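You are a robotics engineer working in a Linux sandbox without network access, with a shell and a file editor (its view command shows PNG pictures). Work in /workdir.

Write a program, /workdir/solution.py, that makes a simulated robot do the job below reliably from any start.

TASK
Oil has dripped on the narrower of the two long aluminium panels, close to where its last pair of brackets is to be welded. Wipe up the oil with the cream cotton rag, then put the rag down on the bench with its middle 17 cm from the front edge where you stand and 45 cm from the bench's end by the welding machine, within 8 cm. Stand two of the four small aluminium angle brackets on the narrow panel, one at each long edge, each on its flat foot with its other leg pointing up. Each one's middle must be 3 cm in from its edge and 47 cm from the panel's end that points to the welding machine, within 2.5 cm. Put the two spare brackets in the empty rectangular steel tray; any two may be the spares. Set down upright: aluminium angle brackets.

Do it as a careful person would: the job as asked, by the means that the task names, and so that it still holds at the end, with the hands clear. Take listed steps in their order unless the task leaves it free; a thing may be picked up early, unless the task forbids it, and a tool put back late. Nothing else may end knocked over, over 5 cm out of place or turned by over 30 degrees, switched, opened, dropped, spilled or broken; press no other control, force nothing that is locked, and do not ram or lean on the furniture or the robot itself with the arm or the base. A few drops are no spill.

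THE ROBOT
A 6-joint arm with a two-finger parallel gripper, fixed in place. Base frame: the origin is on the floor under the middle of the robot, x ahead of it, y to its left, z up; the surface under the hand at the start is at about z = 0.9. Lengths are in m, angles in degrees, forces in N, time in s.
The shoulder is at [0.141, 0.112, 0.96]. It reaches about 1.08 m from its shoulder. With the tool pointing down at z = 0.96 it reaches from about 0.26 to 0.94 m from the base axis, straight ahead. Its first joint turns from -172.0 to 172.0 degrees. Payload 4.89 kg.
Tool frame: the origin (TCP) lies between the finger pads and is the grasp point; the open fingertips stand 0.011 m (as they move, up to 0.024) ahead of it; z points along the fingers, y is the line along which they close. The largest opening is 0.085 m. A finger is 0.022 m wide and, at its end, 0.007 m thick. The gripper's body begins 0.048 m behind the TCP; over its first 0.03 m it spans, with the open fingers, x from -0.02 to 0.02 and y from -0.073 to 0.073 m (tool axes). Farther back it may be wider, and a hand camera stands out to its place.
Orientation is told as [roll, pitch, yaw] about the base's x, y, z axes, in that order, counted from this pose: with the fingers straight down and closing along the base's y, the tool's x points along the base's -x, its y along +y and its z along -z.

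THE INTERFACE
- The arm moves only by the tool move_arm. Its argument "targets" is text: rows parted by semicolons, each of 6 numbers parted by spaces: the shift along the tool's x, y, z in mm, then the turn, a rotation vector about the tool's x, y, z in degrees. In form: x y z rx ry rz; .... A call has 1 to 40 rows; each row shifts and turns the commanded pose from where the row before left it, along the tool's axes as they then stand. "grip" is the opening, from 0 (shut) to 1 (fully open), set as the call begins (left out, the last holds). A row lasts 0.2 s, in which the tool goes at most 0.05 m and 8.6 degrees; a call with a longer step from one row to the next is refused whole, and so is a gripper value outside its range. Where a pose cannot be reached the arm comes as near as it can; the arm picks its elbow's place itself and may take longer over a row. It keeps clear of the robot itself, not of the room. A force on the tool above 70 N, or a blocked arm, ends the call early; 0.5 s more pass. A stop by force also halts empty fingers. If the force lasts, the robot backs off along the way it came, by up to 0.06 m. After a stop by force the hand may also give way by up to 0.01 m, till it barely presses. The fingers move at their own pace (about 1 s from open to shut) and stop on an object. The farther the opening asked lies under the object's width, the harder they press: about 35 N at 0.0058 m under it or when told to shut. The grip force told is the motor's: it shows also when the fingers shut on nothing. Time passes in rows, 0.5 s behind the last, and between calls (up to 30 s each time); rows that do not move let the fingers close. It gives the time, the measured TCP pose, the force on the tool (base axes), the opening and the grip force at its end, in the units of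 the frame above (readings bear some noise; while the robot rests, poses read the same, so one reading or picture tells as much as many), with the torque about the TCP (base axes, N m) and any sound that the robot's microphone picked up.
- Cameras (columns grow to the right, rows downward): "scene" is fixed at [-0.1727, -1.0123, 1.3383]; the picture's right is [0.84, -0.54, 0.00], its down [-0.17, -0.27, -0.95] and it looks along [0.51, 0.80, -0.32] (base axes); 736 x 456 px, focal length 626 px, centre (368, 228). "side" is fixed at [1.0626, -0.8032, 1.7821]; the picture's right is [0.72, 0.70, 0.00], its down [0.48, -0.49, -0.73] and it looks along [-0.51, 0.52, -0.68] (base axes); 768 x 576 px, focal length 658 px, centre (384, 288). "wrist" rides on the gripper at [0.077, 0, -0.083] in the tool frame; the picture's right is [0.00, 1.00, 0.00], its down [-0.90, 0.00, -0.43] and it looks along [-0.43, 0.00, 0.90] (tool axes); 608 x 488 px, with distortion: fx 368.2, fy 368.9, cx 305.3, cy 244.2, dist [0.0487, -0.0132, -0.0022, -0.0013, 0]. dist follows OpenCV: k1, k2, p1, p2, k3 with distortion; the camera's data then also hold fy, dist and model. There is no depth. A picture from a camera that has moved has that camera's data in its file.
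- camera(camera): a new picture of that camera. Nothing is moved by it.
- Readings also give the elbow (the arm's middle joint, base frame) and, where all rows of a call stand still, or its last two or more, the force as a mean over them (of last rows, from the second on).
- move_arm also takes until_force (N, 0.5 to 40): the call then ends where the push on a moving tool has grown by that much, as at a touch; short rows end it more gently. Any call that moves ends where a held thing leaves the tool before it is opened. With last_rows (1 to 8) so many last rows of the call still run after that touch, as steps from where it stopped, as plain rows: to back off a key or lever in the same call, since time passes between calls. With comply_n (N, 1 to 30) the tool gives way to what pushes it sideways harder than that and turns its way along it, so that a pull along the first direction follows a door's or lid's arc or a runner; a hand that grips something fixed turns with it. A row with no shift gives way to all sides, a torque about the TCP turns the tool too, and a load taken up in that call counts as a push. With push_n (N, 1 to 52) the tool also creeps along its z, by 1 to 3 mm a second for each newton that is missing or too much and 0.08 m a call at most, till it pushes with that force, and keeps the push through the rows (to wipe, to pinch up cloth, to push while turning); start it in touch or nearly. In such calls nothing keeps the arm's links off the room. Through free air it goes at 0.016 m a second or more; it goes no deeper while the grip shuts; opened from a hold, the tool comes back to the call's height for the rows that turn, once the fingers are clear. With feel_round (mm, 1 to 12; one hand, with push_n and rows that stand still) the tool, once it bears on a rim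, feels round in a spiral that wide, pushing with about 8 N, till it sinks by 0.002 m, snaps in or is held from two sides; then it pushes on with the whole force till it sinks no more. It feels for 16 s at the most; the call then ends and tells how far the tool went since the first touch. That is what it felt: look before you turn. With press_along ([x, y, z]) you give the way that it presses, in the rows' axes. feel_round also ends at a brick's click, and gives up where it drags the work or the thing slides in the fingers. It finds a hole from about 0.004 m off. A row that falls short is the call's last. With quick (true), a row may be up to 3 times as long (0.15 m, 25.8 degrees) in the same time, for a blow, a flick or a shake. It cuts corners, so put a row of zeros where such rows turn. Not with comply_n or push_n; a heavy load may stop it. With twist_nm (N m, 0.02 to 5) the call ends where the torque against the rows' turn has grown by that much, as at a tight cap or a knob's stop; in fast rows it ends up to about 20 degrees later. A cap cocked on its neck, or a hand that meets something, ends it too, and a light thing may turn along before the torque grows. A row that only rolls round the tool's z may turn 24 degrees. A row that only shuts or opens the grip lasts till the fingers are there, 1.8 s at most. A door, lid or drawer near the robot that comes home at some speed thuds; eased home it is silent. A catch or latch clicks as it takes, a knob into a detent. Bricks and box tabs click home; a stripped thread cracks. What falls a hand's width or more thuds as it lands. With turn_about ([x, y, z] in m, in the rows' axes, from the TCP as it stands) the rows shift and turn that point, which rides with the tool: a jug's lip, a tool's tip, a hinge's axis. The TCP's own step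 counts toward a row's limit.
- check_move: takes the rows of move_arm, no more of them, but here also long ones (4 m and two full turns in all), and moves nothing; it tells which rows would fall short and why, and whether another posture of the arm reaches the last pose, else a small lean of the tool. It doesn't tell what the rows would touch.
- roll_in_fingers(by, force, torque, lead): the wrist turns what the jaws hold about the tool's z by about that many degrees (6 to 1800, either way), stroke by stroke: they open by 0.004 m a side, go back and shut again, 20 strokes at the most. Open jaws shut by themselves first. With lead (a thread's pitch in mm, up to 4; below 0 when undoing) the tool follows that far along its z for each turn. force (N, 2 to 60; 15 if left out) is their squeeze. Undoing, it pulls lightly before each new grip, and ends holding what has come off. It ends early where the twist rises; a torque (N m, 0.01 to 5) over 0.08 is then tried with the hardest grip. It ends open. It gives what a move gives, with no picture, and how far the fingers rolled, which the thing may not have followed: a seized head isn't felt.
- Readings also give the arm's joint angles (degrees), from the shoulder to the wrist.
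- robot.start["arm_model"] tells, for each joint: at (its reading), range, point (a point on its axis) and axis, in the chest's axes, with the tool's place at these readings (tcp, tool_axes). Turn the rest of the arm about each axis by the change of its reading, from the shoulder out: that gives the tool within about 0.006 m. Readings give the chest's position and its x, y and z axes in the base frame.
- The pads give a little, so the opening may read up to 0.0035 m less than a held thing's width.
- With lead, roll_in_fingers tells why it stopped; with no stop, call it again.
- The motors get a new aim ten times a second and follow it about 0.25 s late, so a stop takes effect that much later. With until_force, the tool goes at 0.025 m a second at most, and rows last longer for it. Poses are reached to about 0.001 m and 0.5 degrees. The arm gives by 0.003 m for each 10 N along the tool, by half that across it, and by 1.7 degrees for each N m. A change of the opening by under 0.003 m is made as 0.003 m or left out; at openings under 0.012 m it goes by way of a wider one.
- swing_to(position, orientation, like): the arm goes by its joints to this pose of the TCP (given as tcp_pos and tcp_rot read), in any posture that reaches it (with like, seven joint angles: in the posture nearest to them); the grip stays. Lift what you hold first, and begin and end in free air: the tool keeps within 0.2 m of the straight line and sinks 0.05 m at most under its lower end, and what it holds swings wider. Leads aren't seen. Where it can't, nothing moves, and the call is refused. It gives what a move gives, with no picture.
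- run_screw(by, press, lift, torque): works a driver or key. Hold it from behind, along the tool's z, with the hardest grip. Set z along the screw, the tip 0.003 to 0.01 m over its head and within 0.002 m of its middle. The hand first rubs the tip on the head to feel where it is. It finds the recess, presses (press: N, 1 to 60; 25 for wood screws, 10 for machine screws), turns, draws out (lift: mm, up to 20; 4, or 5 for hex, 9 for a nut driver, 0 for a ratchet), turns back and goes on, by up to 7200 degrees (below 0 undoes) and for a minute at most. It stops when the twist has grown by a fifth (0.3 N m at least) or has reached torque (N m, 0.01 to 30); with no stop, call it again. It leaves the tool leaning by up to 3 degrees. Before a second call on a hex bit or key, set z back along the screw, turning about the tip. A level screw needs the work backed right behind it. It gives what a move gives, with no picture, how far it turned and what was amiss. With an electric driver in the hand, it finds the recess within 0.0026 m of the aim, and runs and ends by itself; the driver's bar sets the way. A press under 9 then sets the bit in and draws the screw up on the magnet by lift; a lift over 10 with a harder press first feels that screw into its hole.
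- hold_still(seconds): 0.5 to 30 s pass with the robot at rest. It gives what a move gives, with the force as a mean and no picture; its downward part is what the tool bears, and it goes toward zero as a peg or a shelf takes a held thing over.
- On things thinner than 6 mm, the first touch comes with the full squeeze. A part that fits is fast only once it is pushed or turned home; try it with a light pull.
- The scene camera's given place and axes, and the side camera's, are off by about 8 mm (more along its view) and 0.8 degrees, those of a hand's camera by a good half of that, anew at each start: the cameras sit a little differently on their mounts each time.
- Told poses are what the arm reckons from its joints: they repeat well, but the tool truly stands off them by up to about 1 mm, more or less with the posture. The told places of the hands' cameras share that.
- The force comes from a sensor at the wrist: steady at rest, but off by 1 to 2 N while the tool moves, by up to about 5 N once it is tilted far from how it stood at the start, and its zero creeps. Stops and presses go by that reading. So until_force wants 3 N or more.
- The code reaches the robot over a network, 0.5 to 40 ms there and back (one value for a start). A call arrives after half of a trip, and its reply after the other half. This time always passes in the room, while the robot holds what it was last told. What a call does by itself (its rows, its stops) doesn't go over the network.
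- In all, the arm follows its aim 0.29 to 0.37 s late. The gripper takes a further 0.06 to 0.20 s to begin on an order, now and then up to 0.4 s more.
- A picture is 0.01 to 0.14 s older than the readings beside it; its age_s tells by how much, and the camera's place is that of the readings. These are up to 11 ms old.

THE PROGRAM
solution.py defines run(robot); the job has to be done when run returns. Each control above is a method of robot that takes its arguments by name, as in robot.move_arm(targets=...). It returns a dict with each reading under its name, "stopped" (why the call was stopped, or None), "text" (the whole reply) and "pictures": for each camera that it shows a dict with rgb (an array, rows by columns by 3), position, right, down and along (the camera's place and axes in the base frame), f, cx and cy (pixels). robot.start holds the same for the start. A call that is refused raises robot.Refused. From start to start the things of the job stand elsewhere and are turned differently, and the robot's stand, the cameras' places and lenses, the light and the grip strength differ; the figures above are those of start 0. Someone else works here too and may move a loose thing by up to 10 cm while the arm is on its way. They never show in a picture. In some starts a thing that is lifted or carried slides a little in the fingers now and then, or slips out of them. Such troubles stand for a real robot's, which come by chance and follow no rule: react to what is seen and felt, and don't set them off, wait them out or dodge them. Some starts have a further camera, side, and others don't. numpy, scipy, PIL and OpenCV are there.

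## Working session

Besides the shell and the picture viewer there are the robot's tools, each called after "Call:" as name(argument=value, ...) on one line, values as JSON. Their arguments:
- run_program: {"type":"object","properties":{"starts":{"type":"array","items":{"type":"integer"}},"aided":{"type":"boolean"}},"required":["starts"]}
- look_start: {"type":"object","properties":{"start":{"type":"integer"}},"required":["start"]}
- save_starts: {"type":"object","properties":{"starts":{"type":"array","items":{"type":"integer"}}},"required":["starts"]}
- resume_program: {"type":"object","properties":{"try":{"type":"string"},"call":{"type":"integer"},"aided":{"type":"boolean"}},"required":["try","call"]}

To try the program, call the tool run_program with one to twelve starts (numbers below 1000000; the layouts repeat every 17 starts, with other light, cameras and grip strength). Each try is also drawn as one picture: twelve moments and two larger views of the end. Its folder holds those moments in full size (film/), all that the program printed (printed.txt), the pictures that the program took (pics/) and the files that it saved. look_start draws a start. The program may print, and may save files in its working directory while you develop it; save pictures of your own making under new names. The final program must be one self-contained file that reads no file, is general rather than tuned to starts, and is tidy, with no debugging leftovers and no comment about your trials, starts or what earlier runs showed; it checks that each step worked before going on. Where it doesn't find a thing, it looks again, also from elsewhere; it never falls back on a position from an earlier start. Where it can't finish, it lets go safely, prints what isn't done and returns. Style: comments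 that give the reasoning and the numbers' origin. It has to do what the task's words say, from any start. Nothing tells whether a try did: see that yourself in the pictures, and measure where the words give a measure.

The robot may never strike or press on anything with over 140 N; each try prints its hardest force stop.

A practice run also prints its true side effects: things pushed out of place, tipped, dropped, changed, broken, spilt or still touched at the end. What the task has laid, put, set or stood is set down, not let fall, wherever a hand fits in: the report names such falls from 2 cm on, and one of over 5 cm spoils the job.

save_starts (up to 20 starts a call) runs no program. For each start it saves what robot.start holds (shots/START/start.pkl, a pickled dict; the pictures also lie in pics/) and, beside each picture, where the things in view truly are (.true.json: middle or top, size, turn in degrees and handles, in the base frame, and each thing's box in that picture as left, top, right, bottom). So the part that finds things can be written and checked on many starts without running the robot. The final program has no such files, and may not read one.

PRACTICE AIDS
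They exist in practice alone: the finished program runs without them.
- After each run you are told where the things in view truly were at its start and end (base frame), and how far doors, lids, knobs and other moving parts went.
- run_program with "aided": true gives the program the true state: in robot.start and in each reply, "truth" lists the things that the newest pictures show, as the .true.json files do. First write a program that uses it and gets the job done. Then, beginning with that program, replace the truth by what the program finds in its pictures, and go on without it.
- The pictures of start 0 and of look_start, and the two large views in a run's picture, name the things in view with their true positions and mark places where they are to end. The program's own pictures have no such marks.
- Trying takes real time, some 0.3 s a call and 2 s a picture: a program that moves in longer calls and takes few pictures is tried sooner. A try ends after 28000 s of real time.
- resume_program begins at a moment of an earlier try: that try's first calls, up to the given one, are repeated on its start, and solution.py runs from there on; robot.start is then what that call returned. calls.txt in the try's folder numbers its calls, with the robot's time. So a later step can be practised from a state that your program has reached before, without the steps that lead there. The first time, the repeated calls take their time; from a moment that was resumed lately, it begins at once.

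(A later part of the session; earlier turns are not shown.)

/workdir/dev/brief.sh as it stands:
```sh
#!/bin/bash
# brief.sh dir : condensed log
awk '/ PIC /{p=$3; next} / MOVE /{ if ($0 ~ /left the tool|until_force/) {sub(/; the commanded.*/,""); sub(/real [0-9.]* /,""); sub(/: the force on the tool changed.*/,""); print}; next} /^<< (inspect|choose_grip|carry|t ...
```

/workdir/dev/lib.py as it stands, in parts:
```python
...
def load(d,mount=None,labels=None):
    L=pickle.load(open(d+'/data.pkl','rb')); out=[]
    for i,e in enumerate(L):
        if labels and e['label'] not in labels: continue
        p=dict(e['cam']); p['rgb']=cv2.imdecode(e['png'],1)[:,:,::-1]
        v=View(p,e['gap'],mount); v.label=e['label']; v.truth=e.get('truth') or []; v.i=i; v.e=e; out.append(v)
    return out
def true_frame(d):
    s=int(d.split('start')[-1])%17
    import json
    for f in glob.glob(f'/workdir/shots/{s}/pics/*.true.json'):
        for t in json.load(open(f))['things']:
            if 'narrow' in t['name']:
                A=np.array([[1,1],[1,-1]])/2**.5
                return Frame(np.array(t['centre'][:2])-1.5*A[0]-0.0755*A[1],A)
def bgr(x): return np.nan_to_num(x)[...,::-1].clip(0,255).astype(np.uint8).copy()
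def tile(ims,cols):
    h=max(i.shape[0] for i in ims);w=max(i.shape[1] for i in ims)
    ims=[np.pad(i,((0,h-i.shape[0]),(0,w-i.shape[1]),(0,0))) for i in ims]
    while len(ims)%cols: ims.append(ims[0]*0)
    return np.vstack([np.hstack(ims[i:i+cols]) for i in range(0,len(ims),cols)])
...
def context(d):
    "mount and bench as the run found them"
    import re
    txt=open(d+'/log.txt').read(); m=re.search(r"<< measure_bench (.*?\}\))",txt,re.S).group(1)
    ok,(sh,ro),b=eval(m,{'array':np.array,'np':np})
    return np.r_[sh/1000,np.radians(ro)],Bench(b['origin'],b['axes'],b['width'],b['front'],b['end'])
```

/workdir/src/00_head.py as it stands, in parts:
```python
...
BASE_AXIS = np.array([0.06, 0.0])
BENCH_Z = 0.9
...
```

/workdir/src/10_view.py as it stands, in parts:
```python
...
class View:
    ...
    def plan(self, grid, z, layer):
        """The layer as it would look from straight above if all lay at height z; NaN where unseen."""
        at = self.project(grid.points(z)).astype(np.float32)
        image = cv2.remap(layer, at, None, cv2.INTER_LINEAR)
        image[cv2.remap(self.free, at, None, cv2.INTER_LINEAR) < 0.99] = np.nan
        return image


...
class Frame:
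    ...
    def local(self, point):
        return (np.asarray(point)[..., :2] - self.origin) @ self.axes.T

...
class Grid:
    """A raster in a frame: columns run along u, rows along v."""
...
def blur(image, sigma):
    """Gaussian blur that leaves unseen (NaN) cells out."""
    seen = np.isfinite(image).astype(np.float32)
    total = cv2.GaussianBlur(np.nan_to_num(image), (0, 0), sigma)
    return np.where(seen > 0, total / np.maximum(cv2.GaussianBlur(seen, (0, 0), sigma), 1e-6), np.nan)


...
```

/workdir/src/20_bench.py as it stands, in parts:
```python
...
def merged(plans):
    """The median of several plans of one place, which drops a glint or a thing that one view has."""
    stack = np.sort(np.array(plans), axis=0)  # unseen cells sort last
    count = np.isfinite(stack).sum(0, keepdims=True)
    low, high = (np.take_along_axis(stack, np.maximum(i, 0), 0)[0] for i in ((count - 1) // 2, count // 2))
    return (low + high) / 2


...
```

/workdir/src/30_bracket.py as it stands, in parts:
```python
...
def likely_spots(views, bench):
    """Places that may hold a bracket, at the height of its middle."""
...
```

```bash
cd /workdir; cat src/50_job.py
```

```text
# ---------------------------------------------------------------- the job

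CLEAR_Z = 1.01  # at this height the fingertips pass over all that lies on the bench
RAG_CLEAR_Z = 1.13  # pinched in its middle, the 0.22 m rag hangs 0.16 m below the fingertips
# The line of sight that things are aimed on: 10 degrees above the camera's axis, clear of the fingers.
SIGHT = np.array([-np.sin(np.radians(15.5)), 0, np.cos(np.radians(15.5))])

# Grips from above, in the bracket's axes: the closing line, where the fingertips go, the thickness there.
# On a plate they stay 9 mm above the support, clear of the other plate; on the ends, 3 mm.
GRIPS = {"upright": [(1, (0, 0.0095, -0.0045), 0.006), (0, (0, 0.001, -0.0105), 0.05)],
         "on its leg": [(2, (0, 0, -0.012), 0.003), (0, (0, 0.0075, -0.004), 0.05)],
         "heel up": [(0, (0, -0.0023, -0.0033), 0.05)],
         "on one end": [(1, (-0.01, 0.0095, 0.005), 0.006)],
         "on the other end": [(1, (0.01, 0.0095, 0.005), 0.006)]}
# Grips that stand a bracket up: fingertips and thickness as above, and the tool's pitch before and after.
# They leave it leaning by 8 degrees from its leg and by 41 from heel up; it settles from 30 and 60.
RIGHTING = {"on its leg": ((0, 0.001, -0.007), 0.05, -37, 50),
            "heel up": ((0, -0.0002, -0.0105), 0.05, -38, 55),
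            "on one end": ((-0.011, 0.0095, 0.003), 0.006, -38, 52),
            "on the other end": ((0.011, 0.0095, 0.003), 0.006, -38, 52)}


class Mishap(Exception):
    """A step has not worked out. The job looks again and goes on from what it finds."""


class Job:
    def __init__(self, robot):
        self.robot, self.arm = robot, Arm(robot)
        self.mount = self.bench = self.plain = self.tray = self.rag = None
        self.brackets = []
        self.holding = False

    # ------------------------------------------------------------ moving and looking

    def within_reach(self, target, axes, offset, most):
        """The pose at this offset (tool axes) from the target, leaning outward as far as the arm needs."""
        # The arm is most at ease 0.3 m ahead of the base, toward the bench.
        hub = BASE_AXIS + 0.3 * self.bench.axes[1] if self.bench else BASE_AXIS
        for lean in range(0, most + 1, 5):
            leaning = turn(np.cross(np.r_[target[:2] - hub, 0], UP), lean) @ axes
            pose = target + leaning @ offset, leaning
            if self.arm.reaches(pose):
                break
        return pose

    def rise(self, z=CLEAR_Z):
        if self.arm.place[2] < z - 0.005:
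            self.arm.move(self.arm.at_height(z))

    def look(self, target, reach, yaw=None, pitch=15):
        """A picture of the target from that far away; at a pitch of 15 it is seen from straight above."""
        self.rise()
        axes = pointing(bearing(target) if yaw is None else yaw, pitch)
        self.arm.move(self.within_reach(target, axes, -reach * SIGHT - CAMERA_AT, 40), grip=1)
        return View(self.robot.camera(camera="wrist")["pictures"]["wrist"], self.arm.gap, self.mount)

    def must(self, stopped):
        if stopped:
            raise Mishap(stopped)

    def touch_down(self, z, force):
        """Sinks until something bears against the hand; False if nothing has by that height."""
        stopped = self.arm.move(self.arm.at_height(z), until_force=force) or ""
        if "left the tool" in stopped:
            raise Mishap(stopped)
        return "force" in stopped

    def release(self, opening):
        self.arm.stay(grip=opening / 0.085)
        self.holding = False
        self.rise()

    def let_go(self):
        """Frees the hand after a mishap. What it still holds is set down first."""
        if self.holding and self.arm.gap > 0.0008:
            self.arm.move(self.arm.at_height(BENCH_Z + 0.02), until_force=3)
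        self.release(min(self.arm.gap + 0.02, 0.085))

    # ------------------------------------------------------------ the bench

    def measure_bench(self):
        """Finds the panel and the bench's edges, and on the way how the hand camera is mounted."""
        views = []
        for bearings in ((20, -15, -50, -80), (3, -33, -66), (55, 90)):
            views += [self.look(np.r_[BASE_AXIS, BENCH_Z] + turn(UP, angle) @ [0.52, 0, 0], 0.52, pitch=8)
                      for angle in bearings]
            self.bench = bench = find_bench(views)
            if bench:
                break
        else:
            return False
        across = direction(bench.axes[1])
        # The bench's end should lie a little less than 0.6 m beyond the panel's.
        views.append(self.look(bench.world(-0.5, bench.front + 0.08, BENCH_Z), 0.45))
        views += [self.look(bench.world(u, bench.width / 2, PANEL_Z), 0.33, across) for u in (0.05, 0.4)]
        # Only pictures of one patch from opposite sides and two heights tell a shift of the camera from a tilt.
        patch = bench.world(0.26, bench.front / 2, BENCH_Z)
        views += [self.look(patch, reach, bearing(patch) + yaw)
                  for reach, yaw in ((0.38, 70), (0.22, 70), (0.22, -20), (0.22, -110), (0.38, -110))]
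        self.mount = calibrate_mount(views, Grid(bench, (-0.45, 0.75), (bench.front + 0.01, -0.04), 0.002), BENCH_Z)
        views = [View(view.picture, view.gap, self.mount) for view in views]
        for u, turned in ((-0.5, 40), (-0.7, 0), (-0.35, -30), (None, None)):
            self.bench = bench = find_bench(views) or bench
            if bench.end is not None or u is None:
                break
            corner = bench.world(u, bench.front + 0.04, BENCH_Z)
            views.append(self.look(corner, 0.4, bearing(corner) + turned))
        self.plain = bench_redness(views, bench)
        self.rag = find_rag(views, bench, self.plain)
        return bench.end is not None

    # ------------------------------------------------------------ oil and rag

    def look_for_oil(self):
        bench = self.bench
        # Two angles, as a lamp's reflection can hide oil from one of them.
        views = [self.look(bench.world(u, bench.width / 2, PANEL_Z), 0.3, direction(bench.axes[1]), pitch)
                 for u, pitch in ((0.27, 15), (0.47, 0))]
        return find_oil(views, bench)

    def look_for_rag(self, near):
        """Looks there first and then all over, until two looks running find it in one place."""
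        bench = self.bench
        others = [bench.world(u, v, BENCH_Z) for u in (0.1, 0.35, -0.15, 0.6) for v in (bench.front / 2, 0.05)]
        for target in [near] + others:
            for _ in range(4):
                self.rag = find_rag([self.look(target, 0.33)], bench, self.plain)
                if not self.rag:
                    break
                if distance(self.rag[0], target) < 0.025:
                    return
                target = self.rag[0]

    @property
    def rag_goal(self):
        return self.bench.world(self.bench.end + 0.45, self.bench.front + 0.17, BENCH_Z)

    def rag_is_away(self):
        # The task allows 0.08 m; the rest is margin for the middle of a crumpled cloth.
        return bool(self.rag) and distance(self.rag[0], self.rag_goal) < 0.05

    def take_rag(self):
        """Pinches up a fold: the fingers bear on the cloth while they close."""
        arm, spot = self.arm, self.rag[1]
        level = self.bench.levels_near(spot, 0.04)[-1]
        axes = pointing(direction(self.bench.axes[1]))
        self.must(arm.move((np.r_[spot[:2], level + 0.12], axes), (np.r_[spot[:2], level + 0.07], axes), grip=0.7))
        if not self.touch_down(level + 0.01, 4):
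            raise Mishap("no touch on the rag")
        self.holding = True
        arm.stay(8, grip=0, push_n=6)
        self.must(arm.move(arm.at_height(RAG_CLEAR_Z)))
        # Folded cloth keeps the fingers about 2 mm apart.
        if arm.gap < 0.0008:
            raise Mishap("the fingers did not catch the rag")

    def lower_rag(self, point):
        """Takes the hanging rag over the point and bunches it up under the fingers there."""
        arm = self.arm
        place, axes = self.within_reach(np.r_[point[:2], RAG_CLEAR_Z], arm.axes, np.zeros(3), 20)
        self.must(arm.move(arm.at_height(RAG_CLEAR_Z), (place, axes), (point + 0.05 * UP, axes)))
        if not self.touch_down(point[2] + 0.012, 4):
            raise Mishap("no touch under the rag")

    def wipe(self, oil):
        """Rubs to and fro over the oil and a little beyond it, first along the panel and then across."""
        arm, bench = self.arm, self.bench
        low, high = oil.min(0), oil.max(0)
        turns = []
        for along, across in ((0, 1), (1, 0)):
            # The wad under the fingertips is about 22 mm wide, so lanes 15 mm apart overlap.
            lanes = np.linspace(low[across] - 0.005, high[across] + 0.005, int((high - low)[across] / 0.015) + 2)
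            ends = [low[along] - 0.025, high[along] + 0.025]
            turns += [np.roll([end, lane], along) for i, lane in enumerate(lanes) for end in ends[::(-1) ** i]]
        turns = np.clip(turns, 0.015, [1, bench.width - 0.015])
        self.lower_rag(bench.world(*turns[0], PANEL_Z))
        self.must(arm.move(*[(bench.world(u, v, arm.place[2]), arm.axes) for u, v in turns[1:]], step=0.027, push_n=8))

    def clean_panel(self):
        """Wipes until no oil is to be seen and the rag lies in its place; tells whether the oil is gone."""
        oil = self.look_for_oil()
        near = self.rag[0] if self.rag else self.rag_goal
        for _ in range(8):
            self.look_for_rag(near)
            if not self.rag or (self.rag_is_away() and not len(oil)):
                break
            try:
                self.take_rag()
                if len(oil):
                    self.wipe(oil)
                self.lower_rag(self.rag_goal)
                near = self.rag_goal
                self.release(0.05)
                oil = self.look_for_oil()
            except Mishap as mishap:
                print(f"Rag: {mishap}")
                near = np.r_[self.arm.place[:2], BENCH_Z]
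                self.let_go()
        return not len(oil)

    # ------------------------------------------------------------ brackets: where they are

    def levels_near(self, point):
        if self.tray and (abs(self.tray.local(point)) < TRAY_HALF).all():
            return [TRAY_FLOOR_Z]
        return self.bench.levels_near(point)

    def survey(self):
        """Finds the tray and all four brackets anew, looking wider and from other sides if need be."""
        bench, views = self.bench, []
        strip = [(u, bench.front * 0.55) for u in (0.14, 0.34, 0.54, 0.74)]
        wider = [(-0.1, -0.1), (0.2, 0.08), (0.45, 0.2), (0.65, 0.03), (0.62, bench.front + 0.06), (0.38, bench.front + 0.06)]
        known, self.brackets, refuted = [bracket for bracket in self.brackets if bracket.close], [], []
        for places, turned in ((strip + [(0.47, 0.04)], 0), (wider, -20), (strip[::-1], -70)):
            for u, v in places:
                target = bench.world(u, v, BENCH_Z)
                views.append(self.look(target, 0.36, bearing(target) + turned))
            self.tray = find_tray(views, bench)
            # One that is seen in its old pose keeps that; any other old one is looked for from close by.
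            while known:
                old = known.pop()
                again = copy.copy(old).refine([view for view in views if view.sees(old.middle)])
                if again.evidence < 0.6 or distance(again.middle, old.middle) > 0.005:
                    again = self.measure(old.middle, direction(old.axes[:, 0]))
                if again and self.is_new(again):
                    same = again.rest == old.rest and distance(again.middle, old.middle) <= 0.005
                    self.brackets.append(old if same else again)
            most = len(refuted) + 3
            for find in find_brackets(views, bench) if len(self.brackets) < 4 else []:
                if len(self.brackets) == 4 or len(refuted) == most:
                    break
                if self.is_new(find) and all(distance(find.middle, spot) > 0.015 for spot in refuted):
                    # From afar other things come up to 0.7, so a weaker find has to be borne out.
                    bracket = find if find.evidence > 0.8 else self.measure(find.middle, direction(find.axes[:, 0]))
                    if bracket and self.is_new(bracket):
                        self.brackets.append(bracket)
                    else:
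                        refuted.append(find.middle)
            if self.tray and len(self.brackets) == 4:
                return

    def is_new(self, bracket):
        # Two brackets side by side have their middles 0.025 m apart.
        return all(distance(bracket.middle, other.middle) > 0.02 for other in self.brackets)

    def measure(self, near, yaw):
        """The bracket near this point as seen from close by and from two sides, or None."""
        yaw = handy_yaw(yaw, near)
        side = 60 if yaw < bearing(near) - 20 else -60
        views = [self.look(near, 0.22, yaw + side, -10), self.look(near, 0.22, yaw, 0)]
        bracket = fit_bracket(views, near, 0.027, self.levels_near(near))
        if bracket:
            bracket.close = True
        return bracket

    def inspect(self, bracket, near=None):
        """Measures the bracket anew and puts that in its place in the list."""
        self.brackets.remove(bracket)
        bracket = self.measure(bracket.middle if near is None else near, direction(bracket.axes[:, 0]))
        if not bracket or not self.is_new(bracket):
            raise Mishap("a bracket is not where it was")
        self.brackets.append(bracket)
        return bracket

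    def obstacles(self, bracket):
        """Points on top of everything but this bracket that stands up from the bench."""
        u, v = np.meshgrid(np.arange(0, 1, 0.006), np.arange(0, 0.06, 0.012))
        points = [self.bench.world(u.ravel(), v.ravel(), PANEL_Z)]
        points += [other.point(EDGES[0][EDGES[2] > 0]) for other in self.brackets if other is not bracket]
        ring = np.exp(2j * np.pi * np.arange(160) / 160)
        ring = np.c_[ring.real, ring.imag]
        if self.tray:
            points.append(self.tray.world(*(TRAY_HALF * ring / abs(ring).max(1, keepdims=True)).T, TRAY_RIM_Z))
        if self.rag:
            points.append(np.c_[self.rag[0][:2] + 0.07 * ring, np.full(len(ring), BENCH_Z + 0.04)])
        return np.vstack(points)

    # ------------------------------------------------------------ brackets: handling

    def choose_grip(self, bracket):
        """The grip from above with most room for the fingers: fingertips, tool axes, thickness, opening."""
        obstacles, options = self.obstacles(bracket), []
        for rank, (line, tip, thickness) in enumerate(GRIPS[bracket.rest]):
            closing = bracket.axes[:, line]
            axes = pointing(handy_yaw(direction(closing) + 90, bracket.middle))
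            slides = (0, -0.012, 0.012) if line and "end" not in bracket.rest else (0,)
            for play, slide in itertools.product((0.011, 0.006), slides):
                point = bracket.point(np.add(tip, [slide, 0, 0]))
                # A finger is 22 mm wide, and 15 mm thick where it comes level with the things around it.
                fingers = point + np.array([(x, side * (thickness / 2 + play + y), 0) for side in (-1, 1)
                                            for x in (-0.011, 0, 0.011) for y in (0, 0.007, 0.015)]) @ axes.T
                room = cdist(fingers[:, :2], obstacles[obstacles[:, 2] > point[2] - 0.001, :2]).min(initial=1)
                merit = min(room, 0.009) + 0.3 * play - 0.1 * abs(slide) - 0.002 * rank - 0.01 * abs(closing[2])
                options.append((merit, (point, axes, thickness, thickness + 2 * play)))
        return max(options, key=lambda option: option[0])[1]

    def grasp(self, tip, axes, thickness, opening):
        """Closes the fingers there; tells whether what they hold is as thick as expected."""
        arm = self.arm
        self.rise()
        above = np.r_[tip[:2], CLEAR_Z - 0.03]
        place, axes = self.within_reach(above, axes, [0, 0, -fingertip(thickness)], 15)
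        self.must(arm.move((place, axes), (place + tip - above + 0.03 * UP, axes), grip=opening / 0.085))
        place = place + tip - above
        if arm.move((place, axes), until_force=4):
            if arm.place[2] > place[2] + 0.008:
                raise Mishap("the fingers met something on the way down")
            arm.move(arm.at_height(arm.place[2] + 0.0015))
        arm.stay(grip=0)
        if arm.gap < 0.001:
            raise Mishap("the fingers closed on nothing")
        self.holding = True
        return abs(arm.gap + 0.0005 - thickness) < 0.0015 + 0.04 * thickness

    def carry(self, bracket, spot, facing):
        """Takes the held bracket to the spot, low over what is in the way, and sets it down by touch."""
        arm, bench = self.arm, self.bench
        start, foot = (arm.place, arm.axes), np.r_[bracket.middle[:2], bracket.bottom]
        hang = (arm.place - foot) @ arm.axes
        yaw = direction(arm.axes[:, 1]) - 90
        axes = turn(UP, handy_yaw(yaw + facing - bracket.facing, spot) - yaw) @ arm.axes
        goal = self.within_reach(np.r_[spot[:2], TRAY_RIM_Z + 0.02], axes, hang, 10)
        # From near the front edge it first goes inward just off the bench, so that nothing can fall to the floor.
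        inward = bench.front + 0.1 - bench.local(foot)[1]
        legs = [((start[0] + np.r_[inward * bench.axes[1], 0], start[1]), foot[2])] if inward > 0.02 else []
        way, obstacles = [start], self.obstacles(bracket)
        for end, lowest in legs + [(goal, TRAY_RIM_Z)]:
            track = np.array([place[:2] for place, _ in [way[-1]] + route(way[-1], end, 0.01)])
            top = obstacles[cdist(obstacles[:, :2], track).min(1) < 0.045, 2].max(initial=max(lowest, foot[2]))
            way += [(np.r_[place[:2], top + 0.022 + start[0][2] - foot[2]], turned) for place, turned in (way[-1], end)]
        self.must(arm.move(*way[1:], step=0.025))
        expected = spot[2] + start[0][2] - foot[2]
        # A slide in the fingers shifts the touch by some millimetres; a rim or a bracket, by 25.
        if not self.touch_down(expected - 0.015, 3) or arm.place[2] > expected + 0.016:
            self.must(arm.move(*way[:0:-1], step=0.025))
            raise Mishap("the spot is not free")
        self.release(arm.gap + 0.018)
        bracket.axes = turn(UP, facing - bracket.facing) @ bracket.axes
        bracket = self.inspect(bracket, spot + 0.013 * UP)
        bracket.set_down = True

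    def work_spot(self, bracket):
        """The place on the bench with most room for a hand that leans sideways, and the facing for that."""
        spots = self.bench.world(*np.meshgrid(np.arange(0.06, 0.42, 0.02), self.bench.front * np.array([0.4, 0.5, 0.6])),
                                 BENCH_Z).reshape(-1, 3)
        others = self.obstacles(bracket)
        others = others[self.bench.local(others)[:, 1] < -0.01]
        room = cdist(spots[:, :2], others[:, :2]).min(1, initial=1) - 0.1 * abs(self.bench.local(spots)[:, 1] - self.bench.front / 2)
        spot = spots[room.argmax()]
        return spot, bearing(spot) + 80

    def stand_up(self, bracket):
        """Turns a fallen bracket about the fingers' closing line until it settles on its foot."""
        arm = self.arm
        tip, thickness, before, after = RIGHTING[bracket.rest]
        # This yaw has the camera on the upper side when the hand leans farthest.
        tip, yaw = bracket.point(tip), bracket.facing + 180
        if not self.grasp(tip, pointing(yaw, before), thickness, thickness + 0.022):
            raise Mishap("the bracket does not lie as it seemed to")
        lifted = np.r_[tip[:2], BENCH_Z + 0.05]
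        self.must(arm.move(*[(lifted - fingertip(thickness) * axes[:, 2], axes)
                             for axes in (pointing(yaw, before), pointing(yaw, after))], step=0.025))
        self.touch_down(arm.place[2] - 0.05, 3)
        self.release(arm.gap + 0.022)
        self.inspect(bracket)

    def serve(self, bracket, spots):
        """One step toward having this bracket stand on the first of the spots or, without any, in the tray."""
        bracket = self.inspect(bracket)
        spot, facing = self.work_spot(bracket)
        askew = abs((bracket.facing - facing + 90) % 180 - 90)
        if bracket.rest in RIGHTING and distance(bracket.middle, spot) < 0.04 and askew < 30:
            self.stand_up(bracket)
            return
        goal = None
        if bracket.rest == "upright":
            goal = (spots[0], direction(self.bench.axes[1])) if spots else self.tray_spot(bracket)
        as_seen = self.grasp(*self.choose_grip(bracket))
        self.carry(bracket, *(goal if goal and as_seen else (spot, facing)))

    # ------------------------------------------------------------ brackets: what goes where

    def in_tray(self, bracket):
        return (bool(self.tray) and bracket.stands
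                and (abs(self.tray.local(bracket.point(CORNERS))) < TRAY_HALF).all())

    def tray_spot(self, bracket):
        """A free spot near the tray's middle and in reach; the far one first, so that none is passed over."""
        target = self.tray.world(0.0, 0.0, TRAY_FLOOR_Z)
        self.tray = tray = find_tray([self.look(target, 0.36, handy_yaw(self.tray.yaw + 90, target))], self.bench)
        if not tray:
            raise Mishap("the tray is not where it was")
        spots = tray.world(*np.meshgrid(np.arange(-0.07, 0.071, 0.005), [-0.015, 0, 0.015]), TRAY_FLOOR_Z).reshape(-1, 3)

        def cost(spot):
            u, v = tray.local(spot)
            nearest = min([distance(spot, other.middle) for other in self.brackets if other is not bracket] + [0.065])
            # With its fingers straight down, the arm works with ease out to 0.85 m.
            return abs(u - 0.033) + 2 * abs(v) + 10 * (0.065 - nearest) + 4 * max(distance(spot, BASE_AXIS) - 0.84, 0)

        return min(spots, key=cost), tray.yaw

    def still_to_do(self):
        """The open spots on the panel, far one first, and the brackets that are not in a right place."""
        spots, rest = [], list(self.brackets)
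        for v in (self.bench.width - 0.03, 0.03):
            spot = self.bench.world(0.47, v, PANEL_Z)
            # The task allows 0.025 m; half of that is left for the error of measuring.
            there = [b for b in rest if b.stands and np.linalg.norm(b.middle - spot - 0.0135 * UP) < 0.012]
            if there:
                rest.remove(there[0])
            else:
                spots.append(spot)
        loose = [bracket for bracket in rest if not self.in_tray(bracket)]
        return spots, rest if spots and not loose else loose

    def set_out_brackets(self):
        """Works on until a survey finds nothing more to do."""
        self.survey()
        surveyed = True
        for _ in range(36):
            spots, loose = self.still_to_do()
            if not loose or not (spots or self.tray):
                if surveyed:
                    return
                self.survey()
                surveyed = True
                continue
            try:
                # The nearest bracket has no other in its way. Fallen ones wait until the bench has room.
                aim = spots[0] if spots else self.tray.origin
                self.serve(min(loose, key=lambda b: (b.rest != "upright", distance(b.middle, aim))), spots)
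                surveyed = False
            except Mishap as mishap:
                print(f"Bracket: {mishap}")
                self.let_go()
                self.survey()
                surveyed = True


def run(robot):
    job = Job(robot)
    if not job.measure_bench():
        print("Not done: the bench and the narrow panel were not found.")
        return
    wiped = job.clean_panel()
    job.set_out_brackets()
    job.rise(1.15)
    print("wiped", wiped, "rag", job.rag_is_away(), "left", [len(x) for x in job.still_to_do()], len(job.brackets))
```

```bash
cd /workdir; for d in runs/013_*; do echo == $d; cat $d/printed.txt | head -8; tail -1 $d/calls.txt | cut -c1-100; done; ls runs/013_start21
```

```text
== runs/013_start18
0 19 tilt 82 z 0.911 off 0.044 [ 0.234 -0.028]
1 25 tilt 0 z 0.938 off 0.005 [0.328 0.004]
2 31 tilt 82 z 0.011 off 0.176 [-0.243 -0.141]
3 37 tilt 0 z 0.913 off 0.029 [-0.019  0.098]
real 331
160 168.8 s camera
== runs/013_start2
0 19 tilt 0 z 0.913 off 0.036 [ 0.19  -0.031]
1 25 tilt 82 z 0.911 off 0.037 [ 0.3   -0.033]
2 31 tilt 82 z 0.915 off 0.046 [-0.058  0.019]
3 37 tilt 0 z 0.913 off 0.027 [-0.014 -0.095]
real 334
162 167.4 s camera
== runs/013_start21
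0 19 tilt 82 z 0.911 off 0.026 [ 0.198 -0.019]
1 25 tilt 82 z 0.936 off 0.027 [0.312 0.027]
2 31 tilt 82 z 0.011 off 0.161 [-0.274 -0.019]
3 37 tilt 130 z 0.903 off 0.068 [-0.025 -0.125]
real 294
160 156.9 s camera
== runs/013_start22
0 19 tilt 82 z 0.911 off 0.063 [ 0.178 -0.054]
1 25 tilt 82 z 0.911 off 0.059 [ 0.342 -0.062]
2 31 tilt 82 z 0.915 off 0.044 [-0.088  0.009]
3 37 tilt 0 z 0.917 off 0.019 [-0.009  0.036]
real 323
162 170.7 s camera
== runs/013_start25
0 19 tilt 82 z 0.911 off 0.057 [ 0.183 -0.05 ]
1 stopped in row 7: the held thing left the tool; th
2 27 tilt 82 z 0.915 off 0.044 [-0.082  0.032]
3 33 tilt 82 z 0.915 off 0.035 [-0.03   0.036]
real 287
159 156.0 s camera
== runs/013_start26
0 35 tilt 82 z 0.936 off 0.026 [0.188 0.029]
1 41 tilt 0 z 0.913 off 0.047 [ 0.299 -0.038]
2 47 tilt 82 z 0.915 off 0.051 [-0.075 -0.034]
3 53 tilt 82 z 0.911 off 0.048 [-0.008  0.102]
real 400
218 225.0 s camera
== runs/013_start27
0 19 tilt 130 z 0.903 off 0.062 [ 0.204 -0.059]
1 25 tilt 82 z 0.911 off 0.042 [ 0.329 -0.043]
2 31 tilt 0 z 0.917 off 0.016 [-0.098  0.002]
3 37 tilt 82 z 0.915 off 0.042 [-0.049  0.027]
real 338
170 173.4 s camera
== runs/013_start29
0 19 tilt 90 z 0.925 off 0.059 [ 0.157 -0.033]
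1 25 tilt 82 z 0.911 off 0.026 [ 0.307 -0.018]
2 31 tilt 82 z 0.911 off 0.072 [-0.169 -0.062]
3 37 tilt 82 z 0.915 off 0.048 [0.011 0.033]
real 303
164 166.9 s camera
calls.txt
data.pkl
film
film.png
log.txt
pics
printed.txt
solution.py
```

```bash
cd /workdir; cat dev/moves.py; cat dev/lib.py | head -40; ls shots; ls shots/0 shots/0/pics; grep -h "look_for_oil" runs/010_*/log.txt | grep array | cut -c1-150; grep -h "left the tool" runs/0*/log.txt | cut -c1-260
```

```text
import sys,pickle,numpy as np
for d in sys.argv[1:]:
    L=pickle.load(open(d+'/data.pkl','rb')); last={}; print(d)
    for i,e in enumerate(L):
        for t in e['truth'] or []:
            if 'bracket' in t['name'] or 'centre' not in t: continue
            k=t['name']; c=np.array(t['centre'])
            if k in last and np.linalg.norm(c-last[k][0])>0.004 and np.linalg.norm(c-last[k][0])<0.4: print('  ',k,last[k][0],'pic',last[k][1],'->',c,'pic',i,e['label'])
            last[k]=(c,i)
import glob,pickle,cv2,numpy as np,sys,time
exec(''.join(open(f).read() for f in sorted(glob.glob('/workdir/src/*.py'))))
DIRS=sorted(glob.glob('/workdir/runs/00[67]_start*'),key=lambda d:int(d.split('start')[-1]))
def load(d,mount=None,labels=None):
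    L=pickle.load(open(d+'/data.pkl','rb')); out=[]
    for i,e in enumerate(L):
        if labels and e['label'] not in labels: continue
        p=dict(e['cam']); p['rgb']=cv2.imdecode(e['png'],1)[:,:,::-1]
        v=View(p,e['gap'],mount); v.label=e['label']; v.truth=e.get('truth') or []; v.i=i; v.e=e; out.append(v)
    return out
def true_frame(d):
    s=int(d.split('start')[-1])%17
    import json
    for f in glob.glob(f'/workdir/shots/{s}/pics/*.true.json'):
        for t in json.load(open(f))['things']:
            if 'narrow' in t['name']:
                A=np.array([[1,1],[1,-1]])/2**.5
                return Frame(np.array(t['centre'][:2])-1.5*A[0]-0.0755*A[1],A)
def bgr(x): return np.nan_to_num(x)[...,::-1].clip(0,255).astype(np.uint8).copy()
def tile(ims,cols):
    h=max(i.shape[0] for i in ims);w=max(i.shape[1] for i in ims)
    ims=[np.pad(i,((0,h-i.shape[0]),(0,w-i.shape[1]),(0,0))) for i in ims]
    while len(ims)%cols: ims.append(ims[0]*0)
    return np.vstack([np.hstack(ims[i:i+cols]) for i in range(0,len(ims),cols)])
def overlay(v,fits,size=130,scale=3,at=None):
    c=v.project(fits[0].middle if at is None else at).astype(int); x0,y0=np.clip(c-size//2,0,[608-size,488-size])
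    base=cv2.resize(bgr(v.rgb)[y0:y0+size,x0:x0+size],None,fx=scale,fy=scale,interpolation=cv2.INTER_CUBIC); out=[base]
    for f in fits:
        im=base.copy(); P,W,w=visible_edges((v.place-f.middle)@f.axes)[:3]; at_,n=edge_pixels(v,f.point(P),W@f.axes.T); s=edge_support(sample(v.slope,at_),n)
        for p,k in zip((at_-[x0,y0]+.5)*scale-.5,s): cv2.circle(im,tuple(p.round().astype(int)),2,(0,int(255*k),int(255*(1-k))),-1)
        cv2.putText(im,'%s %.3f %.2f'%(f.rest,f.score,f.support),(3,14),0,0.5,(255,0,0),1); out.append(im)
    return out
def truth_axes(t):
    return (Rotation.from_euler('z',t['yaw'],degrees=True)*RESTS[{0:'upright',82:'on its leg',130:'heel up'}[t['tilt']]]).as_matrix()
def context(d):
    "mount and bench as the run found them"
    import re
    txt=open(d+'/log.txt').read(); m=re.search(r"<< measure_bench (.*?\}\))",txt,re.S).group(1)
    ok,(sh,ro),b=eval(m,{'array':np.array,'np':np})
    return np.r_[sh/1000,np.radians(ro)],Bench(b['origin'],b['axes'],b['width'],b['front'],b['end'])
0
1
10
11
12
13
14
15
16
2
3
4
5
6
7
8
9
shots/0:
pics
start.pkl

shots/0/pics:
000_scene.json
000_scene.png
000_scene.true.json
000_side.json
000_side.png
000_side.true.json
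000_wrist.json
000_wrist.png
000_wrist.true.json
<< look_for_oil (3380, (array([0.298, 0.04 ]), array([0.362, 0.104])))
<< look_for_oil (3528, (array([0.298, 0.04 ]), array([0.364, 0.106])))
<< look_for_oil (3464, (array([0.298, 0.042]), array([0.364, 0.106])))
<< look_for_oil (3396, (array([0.298, 0.042]), array([0.362, 0.106])))
<< look_for_oil (3456, (array([0.298, 0.04 ]), array([0.362, 0.106])))
<< look_for_oil (3384, (array([0.298, 0.04 ]), array([0.362, 0.104])))
<< look_for_oil (836, (array([0.3  , 0.082]), array([0.358, 0.1  ])))
<< look_for_oil (3404, (array([0.298, 0.04 ]), array([0.362, 0.106])))
<< look_for_oil (3376, (array([0.298, 0.04 ]), array([0.362, 0.106])))
<< look_for_oil (3452, (array([0.298, 0.04 ]), array([0.362, 0.106])))
<< look_for_oil (3428, (array([0.298, 0.042]), array([0.362, 0.108])))
<< look_for_oil (3448, (array([0.298, 0.04 ]), array([0.362, 0.106])))
<< look_for_oil (3476, (array([0.298, 0.04 ]), array([0.362, 0.106])))
105 MOVE 15 {} t 123.0 real 2.3 [0.6549, -0.1574, 0.9778] [0.4, -0.1, 29.9] F [-0.4, 0.4, 0.2] gap 0.0 23.2 stopped in row 6: the held thing left the tool; the commanded pose is now the measured one 
!! carry stopped in row 6: the held thing left the tool; the commanded pose is now the measured one
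457 MOVE 12 {} t 589.0 real 2.1 [0.4374, -0.21, 0.9687] [0.0, -10.9, 55.6] F [0.0, -0.1, 0.1] gap 0.0052 1.6 stopped in row 4: the held thing left the tool; the commanded pose is now the measured one 
!! stand_up stopped in row 4: the held thing left the tool; the commanded pose is now the measured one
534 MOVE 14 {} t 687.0 real 6.3 [0.7331, -0.2573, 0.9765] [0.2, 0.1, 43.0] F [-0.5, 0.0, 0.5] gap 0.0 26.1 stopped in row 14: the held thing left the tool; the commanded pose is now the measured one 
!! carry stopped in row 14: the held thing left the tool; the commanded pose is now the measured one
150 MOVE 19 {} t 167.1 real 3.2 [0.5997, 0.0188, 0.9773] [-0.2, 0.0, 2.8] F [-0.2, -0.2, -0.4] gap 0.0 35.1 stopped in row 9: the held thing left the tool; the commanded pose is now the measured one 
!! carry stopped in row 9: the held thing left the tool; the commanded pose is now the measured one
581 MOVE 4 {} t 774.2 real 1.7 [0.4452, -0.2449, 0.9779] [0.4, 0.1, -41.6] F [0.0, -0.1, -0.6] gap 0.0 34.1 stopped in row 4: the held thing left the tool; the commanded pose is now the measured one 
!! carry stopped in row 4: the held thing left the tool; the commanded pose is now the measured one
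131 MOVE 22 {} t 146.6 real 1.6 [0.572, -0.2647, 0.9776] [-0.2, 0.3, 5.6] F [-0.1, 0.6, 0.0] gap 0.0 18.4 stopped in row 5: the held thing left the tool; the commanded pose is now the measured one 
!! carry stopped in row 5: the held thing left the tool; the commanded pose is now the measured one
511 MOVE 2 {'until_force': 3} t 678.6 real 2.6 [0.4628, -0.3021, 0.954] [0.1, 50.4, 41.3] F [-2.8, -0.1, -0.8] gap 0.0207 1.1 stopped in row 1: the held thing left the tool; the commanded pose is now the measured one 
!! stand_up stopped in row 1: the held thing left the tool; the commanded pose is now the measured one
623 MOVE 5 {} t 827.6 real 2.2 [0.4479, -0.3143, 0.9773] [-0.3, 0.0, -48.2] F [0.0, -0.3, 0.5] gap 0.0 18.9 stopped in row 5: the held thing left the tool; the commanded pose is now the measured one 
!! carry stopped in row 5: the held thing left the tool; the commanded pose is now the measured one
131 MOVE 11 {} t 142.9 real 2.9 [0.6359, -0.2148, 0.978] [0.0, -0.1, 35.1] F [0.1, 0.2, -0.1] gap 0.0 21.8 stopped in row 7: the held thing left the tool; the commanded pose is now the measured one 
!! carry stopped in row 7: the held thing left the tool; the commanded pose is now the measured one
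102 MOVE 8 {} t 100.8 real 2.6 [0.692, -0.2825, 0.9853] [0.1, -0.2, 22.2] F [0.1, -0.1, 0.7] gap 0.0 14.8 stopped in row 7: the held thing left the tool; the commanded pose is now the measured one 
```

```bash
cd /workdir; cat > dev/moves2.py <<'E'
import sys,pickle,json,glob,numpy as np
for d in sys.argv[1:]:
    try: L=pickle.load(open(d+'/data.pkl','rb'))
    except Exception as e: continue
    s=int(d.split('start')[-1])%17; T0=[]
    for f in glob.glob(f'/workdir/shots/{s}/pics/*.true.json'): T0+=json.load(open(f))['things']
    T0=[t for t in T0 if 'centre' in t]; out=[]; seen=set()
    for i,e in enumerate(L):
        if e['label'] not in('measure_bench','<listcomp>','look_for_oil','survey') or i>20: continue
        for t in e['truth'] or []:
            if 'centre' not in t: continue
            c=np.array(t['centre']); same=[np.linalg.norm(c-u['centre']) for u in T0 if u['name']==t['name']]
            if same and min(same)>0.006 and (t['name'],tuple(c.round(2))) not in seen:
                seen.add((t['name'],tuple(c.round(2)))); out.append('%s %.3f p%d %s'%(t['name'][:14],min(same),i,e['label'][:8]))
    print(d[5:],out[:6])
E
python dev/moves2.py runs/010_* runs/013_* runs/007_* | cut -c1-220; python - <<'E'
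import json
for t in json.load(open('/workdir/shots/0/pics/000_side.true.json'))['things']: print({k:t[k] for k in t if k in('name','centre','size','yaw')})
E
```

```text
010_start17 ['cotton rag 0.190 p15 look_for']
010_start18 ['cotton rag 0.204 p15 look_for']
010_start20 ['cotton rag 0.214 p15 look_for']
010_start21 ['cotton rag 0.215 p15 look_for']
010_start22 ['cotton rag 0.202 p15 look_for']
010_start23 ['cotton rag 0.220 p15 look_for', 'cotton rag 0.200 p18 look_for']
010_start24 ['cotton rag 0.222 p15 look_for']
010_start25 ['cotton rag 0.170 p15 look_for', 'cotton rag 0.202 p19 look_for']
010_start26 ['cotton rag 0.224 p15 look_for']
010_start27 ['cotton rag 0.209 p15 look_for']
010_start28 ['cotton rag 0.157 p15 look_for']
010_start29 ['cotton rag 0.217 p15 look_for']
013_start18 []
013_start2 []
013_start21 []
013_start22 []
013_start25 []
013_start26 []
013_start27 []
013_start29 []
007_start10 []
007_start11 []
007_start12 []
007_start13 []
007_start14 []
007_start15 []
007_start2 []
007_start3 []
007_start4 []
007_start5 []
007_start7 []
007_start9 []
{'name': 'cotton rag', 'centre': [0.306, -0.377, 0.901]}
{'name': 'front strip on the welding bench', 'size': [1.4, 0.25], 'yaw': -135.0}
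{'name': 'aluminium bracket', 'centre': [0.697, -0.021, 0.913], 'size': [0.05, 0.025, 0.027], 'yaw': -135.0}
{'name': 'narrow aluminium panel', 'centre': [1.494, 0.444, 0.913], 'size': [3.0, 0.151, 0.025], 'yaw': -135.0}
{'name': 'aluminium bracket', 'centre': [0.597, -0.107, 0.913], 'size': [0.05, 0.025, 0.027], 'yaw': -155.0}
{'name': 'aluminium bracket', 'centre': [0.552, 0.016, 0.913], 'size': [0.05, 0.025, 0.027], 'yaw': 154.0}
{'name': 'steel tray', 'size': [0.22, 0.12], 'yaw': 31.0}
{'name': 'aluminium bracket', 'centre': [0.494, -0.177, 0.913], 'size': [0.05, 0.025, 0.027], 'yaw': -119.0}
{'name': 'steel tray', 'centre': [0.851, 0.068, 0.915], 'size': [0.24, 0.135, 0.03], 'yaw': 31.0}
```

```bash
cd /workdir; grep -H "^!!" runs/007_*/log.txt runs/010_*/log.txt runs/013_*/log.txt | grep -v "left the tool" | cut -c6-120 | sort | uniq -c | head -40; bash dev/brief.sh runs/013_start26 | head -40
```

```text
      5 010_start25/log.txt:!! carry the spot is not free
p11 << measure_bench (True, (array([-2.8,  3.8,  3.3]), array([0.27, 0.03, 0.02])), {'origin': array([ 0.34529345, -0.52906721]), 'axes': array([[ 0.70710678,  0.70710678],
p11        [ 0.70710678, -0.70710678]]), 'width': np.float64(0.14719234281778337), 'front': np.float64(-0.35783994644880285), 'end': np.float64(-0.5676259243048171)})
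p18 << measure None
p20 << measure None
p22 << measure None
p32 << survey 
p32      upright uv [ 0.497 -0.287] z 0.913 face 160 sup 0.82 con 0.050 | truth tilt 0 yaw 69.0 (70) err [-0.4  0.4  0.5]
p32      upright uv [ 0.545 -0.182] z 0.913 face -45 sup 0.78 con 0.040 | truth tilt 0 yaw -135.0 (-135) err [ 0.9 -0.2  0.5]
p32      upright uv [ 0.411 -0.159] z 0.913 face -64 sup 0.75 con 0.036 | truth tilt 0 yaw -155.0 (-154) err [-0.3  0.3  0.5]
p32      upright uv [ 0.31  -0.347] z 0.913 face -47 sup 0.77 con 0.034 | truth tilt 0 yaw -138.0 (-137) err [-0.4  0.5  0.5]
p32      tray (array([0.717, 0.213]), 97)
p34 << measure upright uv [ 0.412 -0.158] z 0.913 face -65 sup 0.80 con 0.035 | truth tilt 0 yaw -155.0 (-155) err [ 0.5 -0.3  0.5]
123 MOVE 1 {'until_force': 4} t 127.4 [0.5288, -0.1349, 0.933] [-0.1, -0.1, 24.8] F [0.0, -0.4, 0.3] gap 0.0283 0.0  
p34 << grasp True
p40 << measure upright uv [ 0.544 -0.182] z 0.913 face -45 sup 0.78 con 0.036 | truth tilt 0 yaw -135.0 (-135) err [ 0.5 -0.4  0.5]
148 MOVE 1 {'until_force': 4} t 152.6 [0.6082, -0.0218, 0.9331] [0.1, 0.2, 45.2] F [-0.4, -0.1, 0.7] gap 0.0279 0.0  
p40 << grasp True
p46 << measure upright uv [ 0.496 -0.287] z 0.913 face 159 sup 0.67 con 0.037 | truth tilt 0 yaw 69.0 (69) err [-0.5 -0.4  0.5]
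173 MOVE 1 {'until_force': 4} t 181.9 [0.4844, 0.0284, 0.933] [0.0, -0.3, 69.4] F [-0.3, -0.9, 0.0] gap 0.0283 0.0  
p46 << grasp True
p52 << measure upright uv [ 0.31  -0.346] z 0.913 face -49 sup 0.77 con 0.039 | truth tilt 0 yaw -138.0 (-139) err [ 0.6 -0.1  0.5]
199 MOVE 1 {'until_force': 4} t 207.7 [0.3252, -0.0728, 0.9333] [-0.2, -0.1, 40.7] F [-0.5, -0.6, 0.6] gap 0.0279 0.0  
p52 << grasp Truegrep: runs/007_*/log.txt: No such file or directory
```

```bash
cd /workdir; cat > dev/t_edge.py <<'E'
exec(open('/workdir/dev/lib.py').read())
d='runs/013_start26'; mount,bench=context(d); V=[v for v in load(d,mount) if v.label=='survey']
print([v.i for v in V])
for n in (5,11,15):
    sp=likely_spots(V[:n],bench); print(n,[tuple(bench.local(s).round(3)) for s in sp if s[2]<0.92])
grid,z=Grid(bench,(-0.4,1.0),(bench.front-0.03,0.006),0.003),BENCH_Z+0.012
pink=blur(merged([v.plan(grid,z,v.pinkness) for v in V[:5]]),1.5)
rgb=merged([v.plan(grid,z,v.rgb) for v in V[:5]])
a=np.clip((pink-np.nanmedian(pink))*2500+100,0,255)
cv2.imwrite('pics/e.png',cv2.resize(np.vstack([bgr(rgb),bgr(np.dstack([a]*3))]),None,fx=2,fy=2))
E
python dev/t_edge.py | sed 's/np.float64//g'
```

```text
[12, 13, 14, 15, 16, 23, 24, 25, 26, 27, 28, 29, 30, 31, 32]
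5 [((0.5), (-0.284)), ((0.545), (-0.182)), ((0.413), (-0.158)), ((0.923), (0.004)), ((0.281), (0.004)), ((0.56), (0.004)), ((0.89), (-0.242)), ((0.875), (-0.368)), ((0.749), (0.004)), ((0.695), (-0.209)), ((0.932), (-0.158)), ((0.992), (-0.179)), ((0.218), (-0.155)), ((0.572), (-0.368))]
11 [((0.164), (-0.368)), ((0.497), (-0.284)), ((0.545), (-0.182)), ((0.26), (-0.368)), ((0.413), (-0.158)), ((0.356), (-0.368)), ((0.266), (0.004)), ((0.341), (0.004)), ((0.527), (0.004)), ((-0.166), (-0.368)), ((0.89), (-0.242)), ((0.92), (0.004)), ((0.872), (-0.368)), ((0.758), (0.004))]
15 [((0.077), (-0.368)), ((0.119), (-0.368)), ((0.167), (-0.368)), ((0.5), (-0.284)), ((0.542), (-0.182)), ((0.305), (-0.368)), ((0.413), (-0.158)), ((0.998), (0.004)), ((0.365), (-0.368)), ((-0.166), (-0.368)), ((0.284), (0.004)), ((0.767), (0.004)), ((0.893), (-0.245)), ((0.872), (-0.368))]
```

View /workdir/pics/e.png

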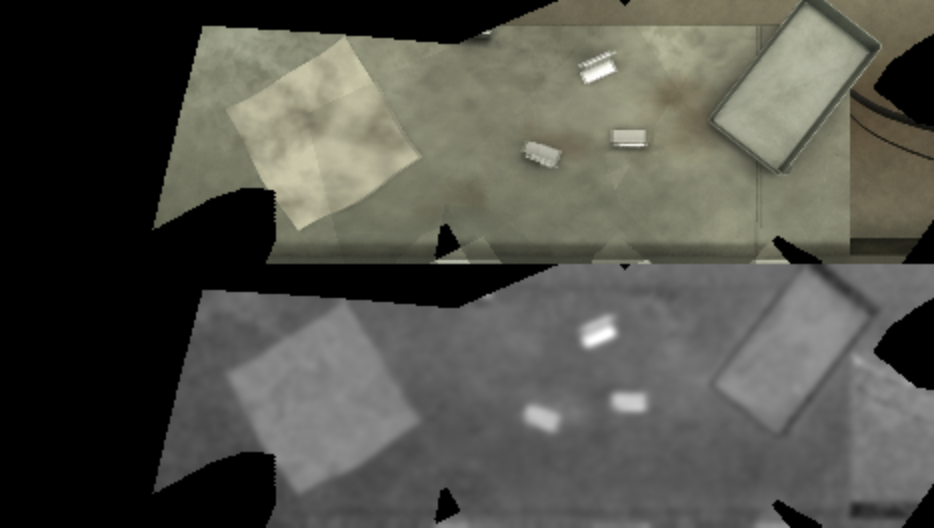

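```bash
cd /workdir; cat > dev/t_edge.py <<'E'
exec(open('/workdir/dev/lib.py').read())
d='runs/013_start26'; mount,bench=context(d); V=[v for v in load(d,mount) if v.label=='survey']
grid,z=Grid(bench,(-0.4,1.0),(bench.front-0.08,0.006),0.003),BENCH_Z+0.012
o=[]
for n in (11,15):
    pink=blur(merged([v.plan(grid,z,v.pinkness) for v in V[:n]]),1.5)
    rgb=merged([v.plan(grid,z,v.rgb) for v in V[:n]])
    a=np.clip((pink-np.nanmedian(pink))*2500+100,0,255); o+=[bgr(rgb),bgr(np.dstack([a]*3))]
cv2.imwrite('pics/e.png',cv2.resize(tile(o,2),None,fx=1.5,fy=1.5))
import json
for s in range(17):
    T=[]
    for f in glob.glob(f'/workdir/shots/{s}/pics/*.true.json'): T+=json.load(open(f))['things']
    F=true_frame('start%d'%s); B=sorted({tuple(F.local(t['centre']).round(2)) for t in T if 'bracket' in t['name'] and 'centre' in t})
    tr=[(tuple(F.local(t['centre']).round(2)),t['yaw']-45) for t in T if t['name']=='steel tray' and 'centre' in t][:1]
    print(s,B,tr,F.local(BASE_AXIS).round(2))
E
python dev/t_edge.py | sed 's/np.float64//g;s/[()]//g'
```

```text
0 [0.35, -0.19, 0.48, -0.17, 0.53, -0.29, 0.61, -0.16] [0.78, -0.11, -14.0] [ 0.17 -0.62]
1 [0.41, -0.3, 0.41, -0.23, 0.5, -0.1, 0.53, -0.28] [0.67, -0.24, 81.0] [ 0.17 -0.62]
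2 [0.32, -0.26, 0.44, -0.16, 0.55, -0.21, 0.56, -0.13] [] [ 0.17 -0.62]
3 [0.36, -0.2, 0.43, -0.09, 0.53, -0.34, 0.54, -0.1] [] [ 0.17 -0.62]
4 [0.29, -0.14, 0.39, -0.13, 0.48, -0.25, 0.53, -0.1] [] [ 0.17 -0.57]
5 [0.38, -0.3, 0.43, -0.24, 0.5, -0.27, 0.52, -0.19] [0.78, -0.18, 122.0] [ 0.17 -0.62]
6 [0.34, -0.31, 0.4, -0.14, 0.45, -0.26, 0.57, -0.13] [] [ 0.12 -0.67]
7 [0.31, -0.29, 0.39, -0.16, 0.48, -0.17, 0.52, -0.1] [] [ 0.22 -0.67]
8 [0.39, -0.16, 0.41, -0.31, 0.46, -0.25, 0.49, -0.2] [] [ 0.12 -0.67]
9 [0.31, -0.35, 0.41, -0.16, 0.5, -0.29, 0.54, -0.18] [] [ 0.17 -0.57]
10 [0.39, -0.15, 0.4, -0.33, 0.5, -0.29, 0.53, -0.16] [] [ 0.17 -0.67]
11 [0.39, -0.27, 0.47, -0.17, 0.52, -0.24, 0.59, -0.09] [] [ 0.22 -0.62]
12 [0.34, -0.27, 0.4, -0.18, 0.45, -0.25, 0.59, -0.13] [0.77, -0.17, 124.0] [ 0.12 -0.58]
13 [0.33, -0.2, 0.4, -0.18, 0.47, -0.34, 0.53, -0.16] [0.71, -0.13, -25.0] [ 0.12 -0.57]
14 [0.31, -0.29, 0.42, -0.24, 0.52, -0.28, 0.56, -0.16] [] [ 0.17 -0.67]
15 [0.36, -0.16, 0.37, -0.32, 0.41, -0.24, 0.53, -0.1] [0.78, -0.21, -39.0] [ 0.17 -0.62]
16 [0.34, -0.26, 0.42, -0.12, 0.48, -0.28, 0.54, -0.14] [0.76, -0.15, -222.0] [ 0.17 -0.57]
```

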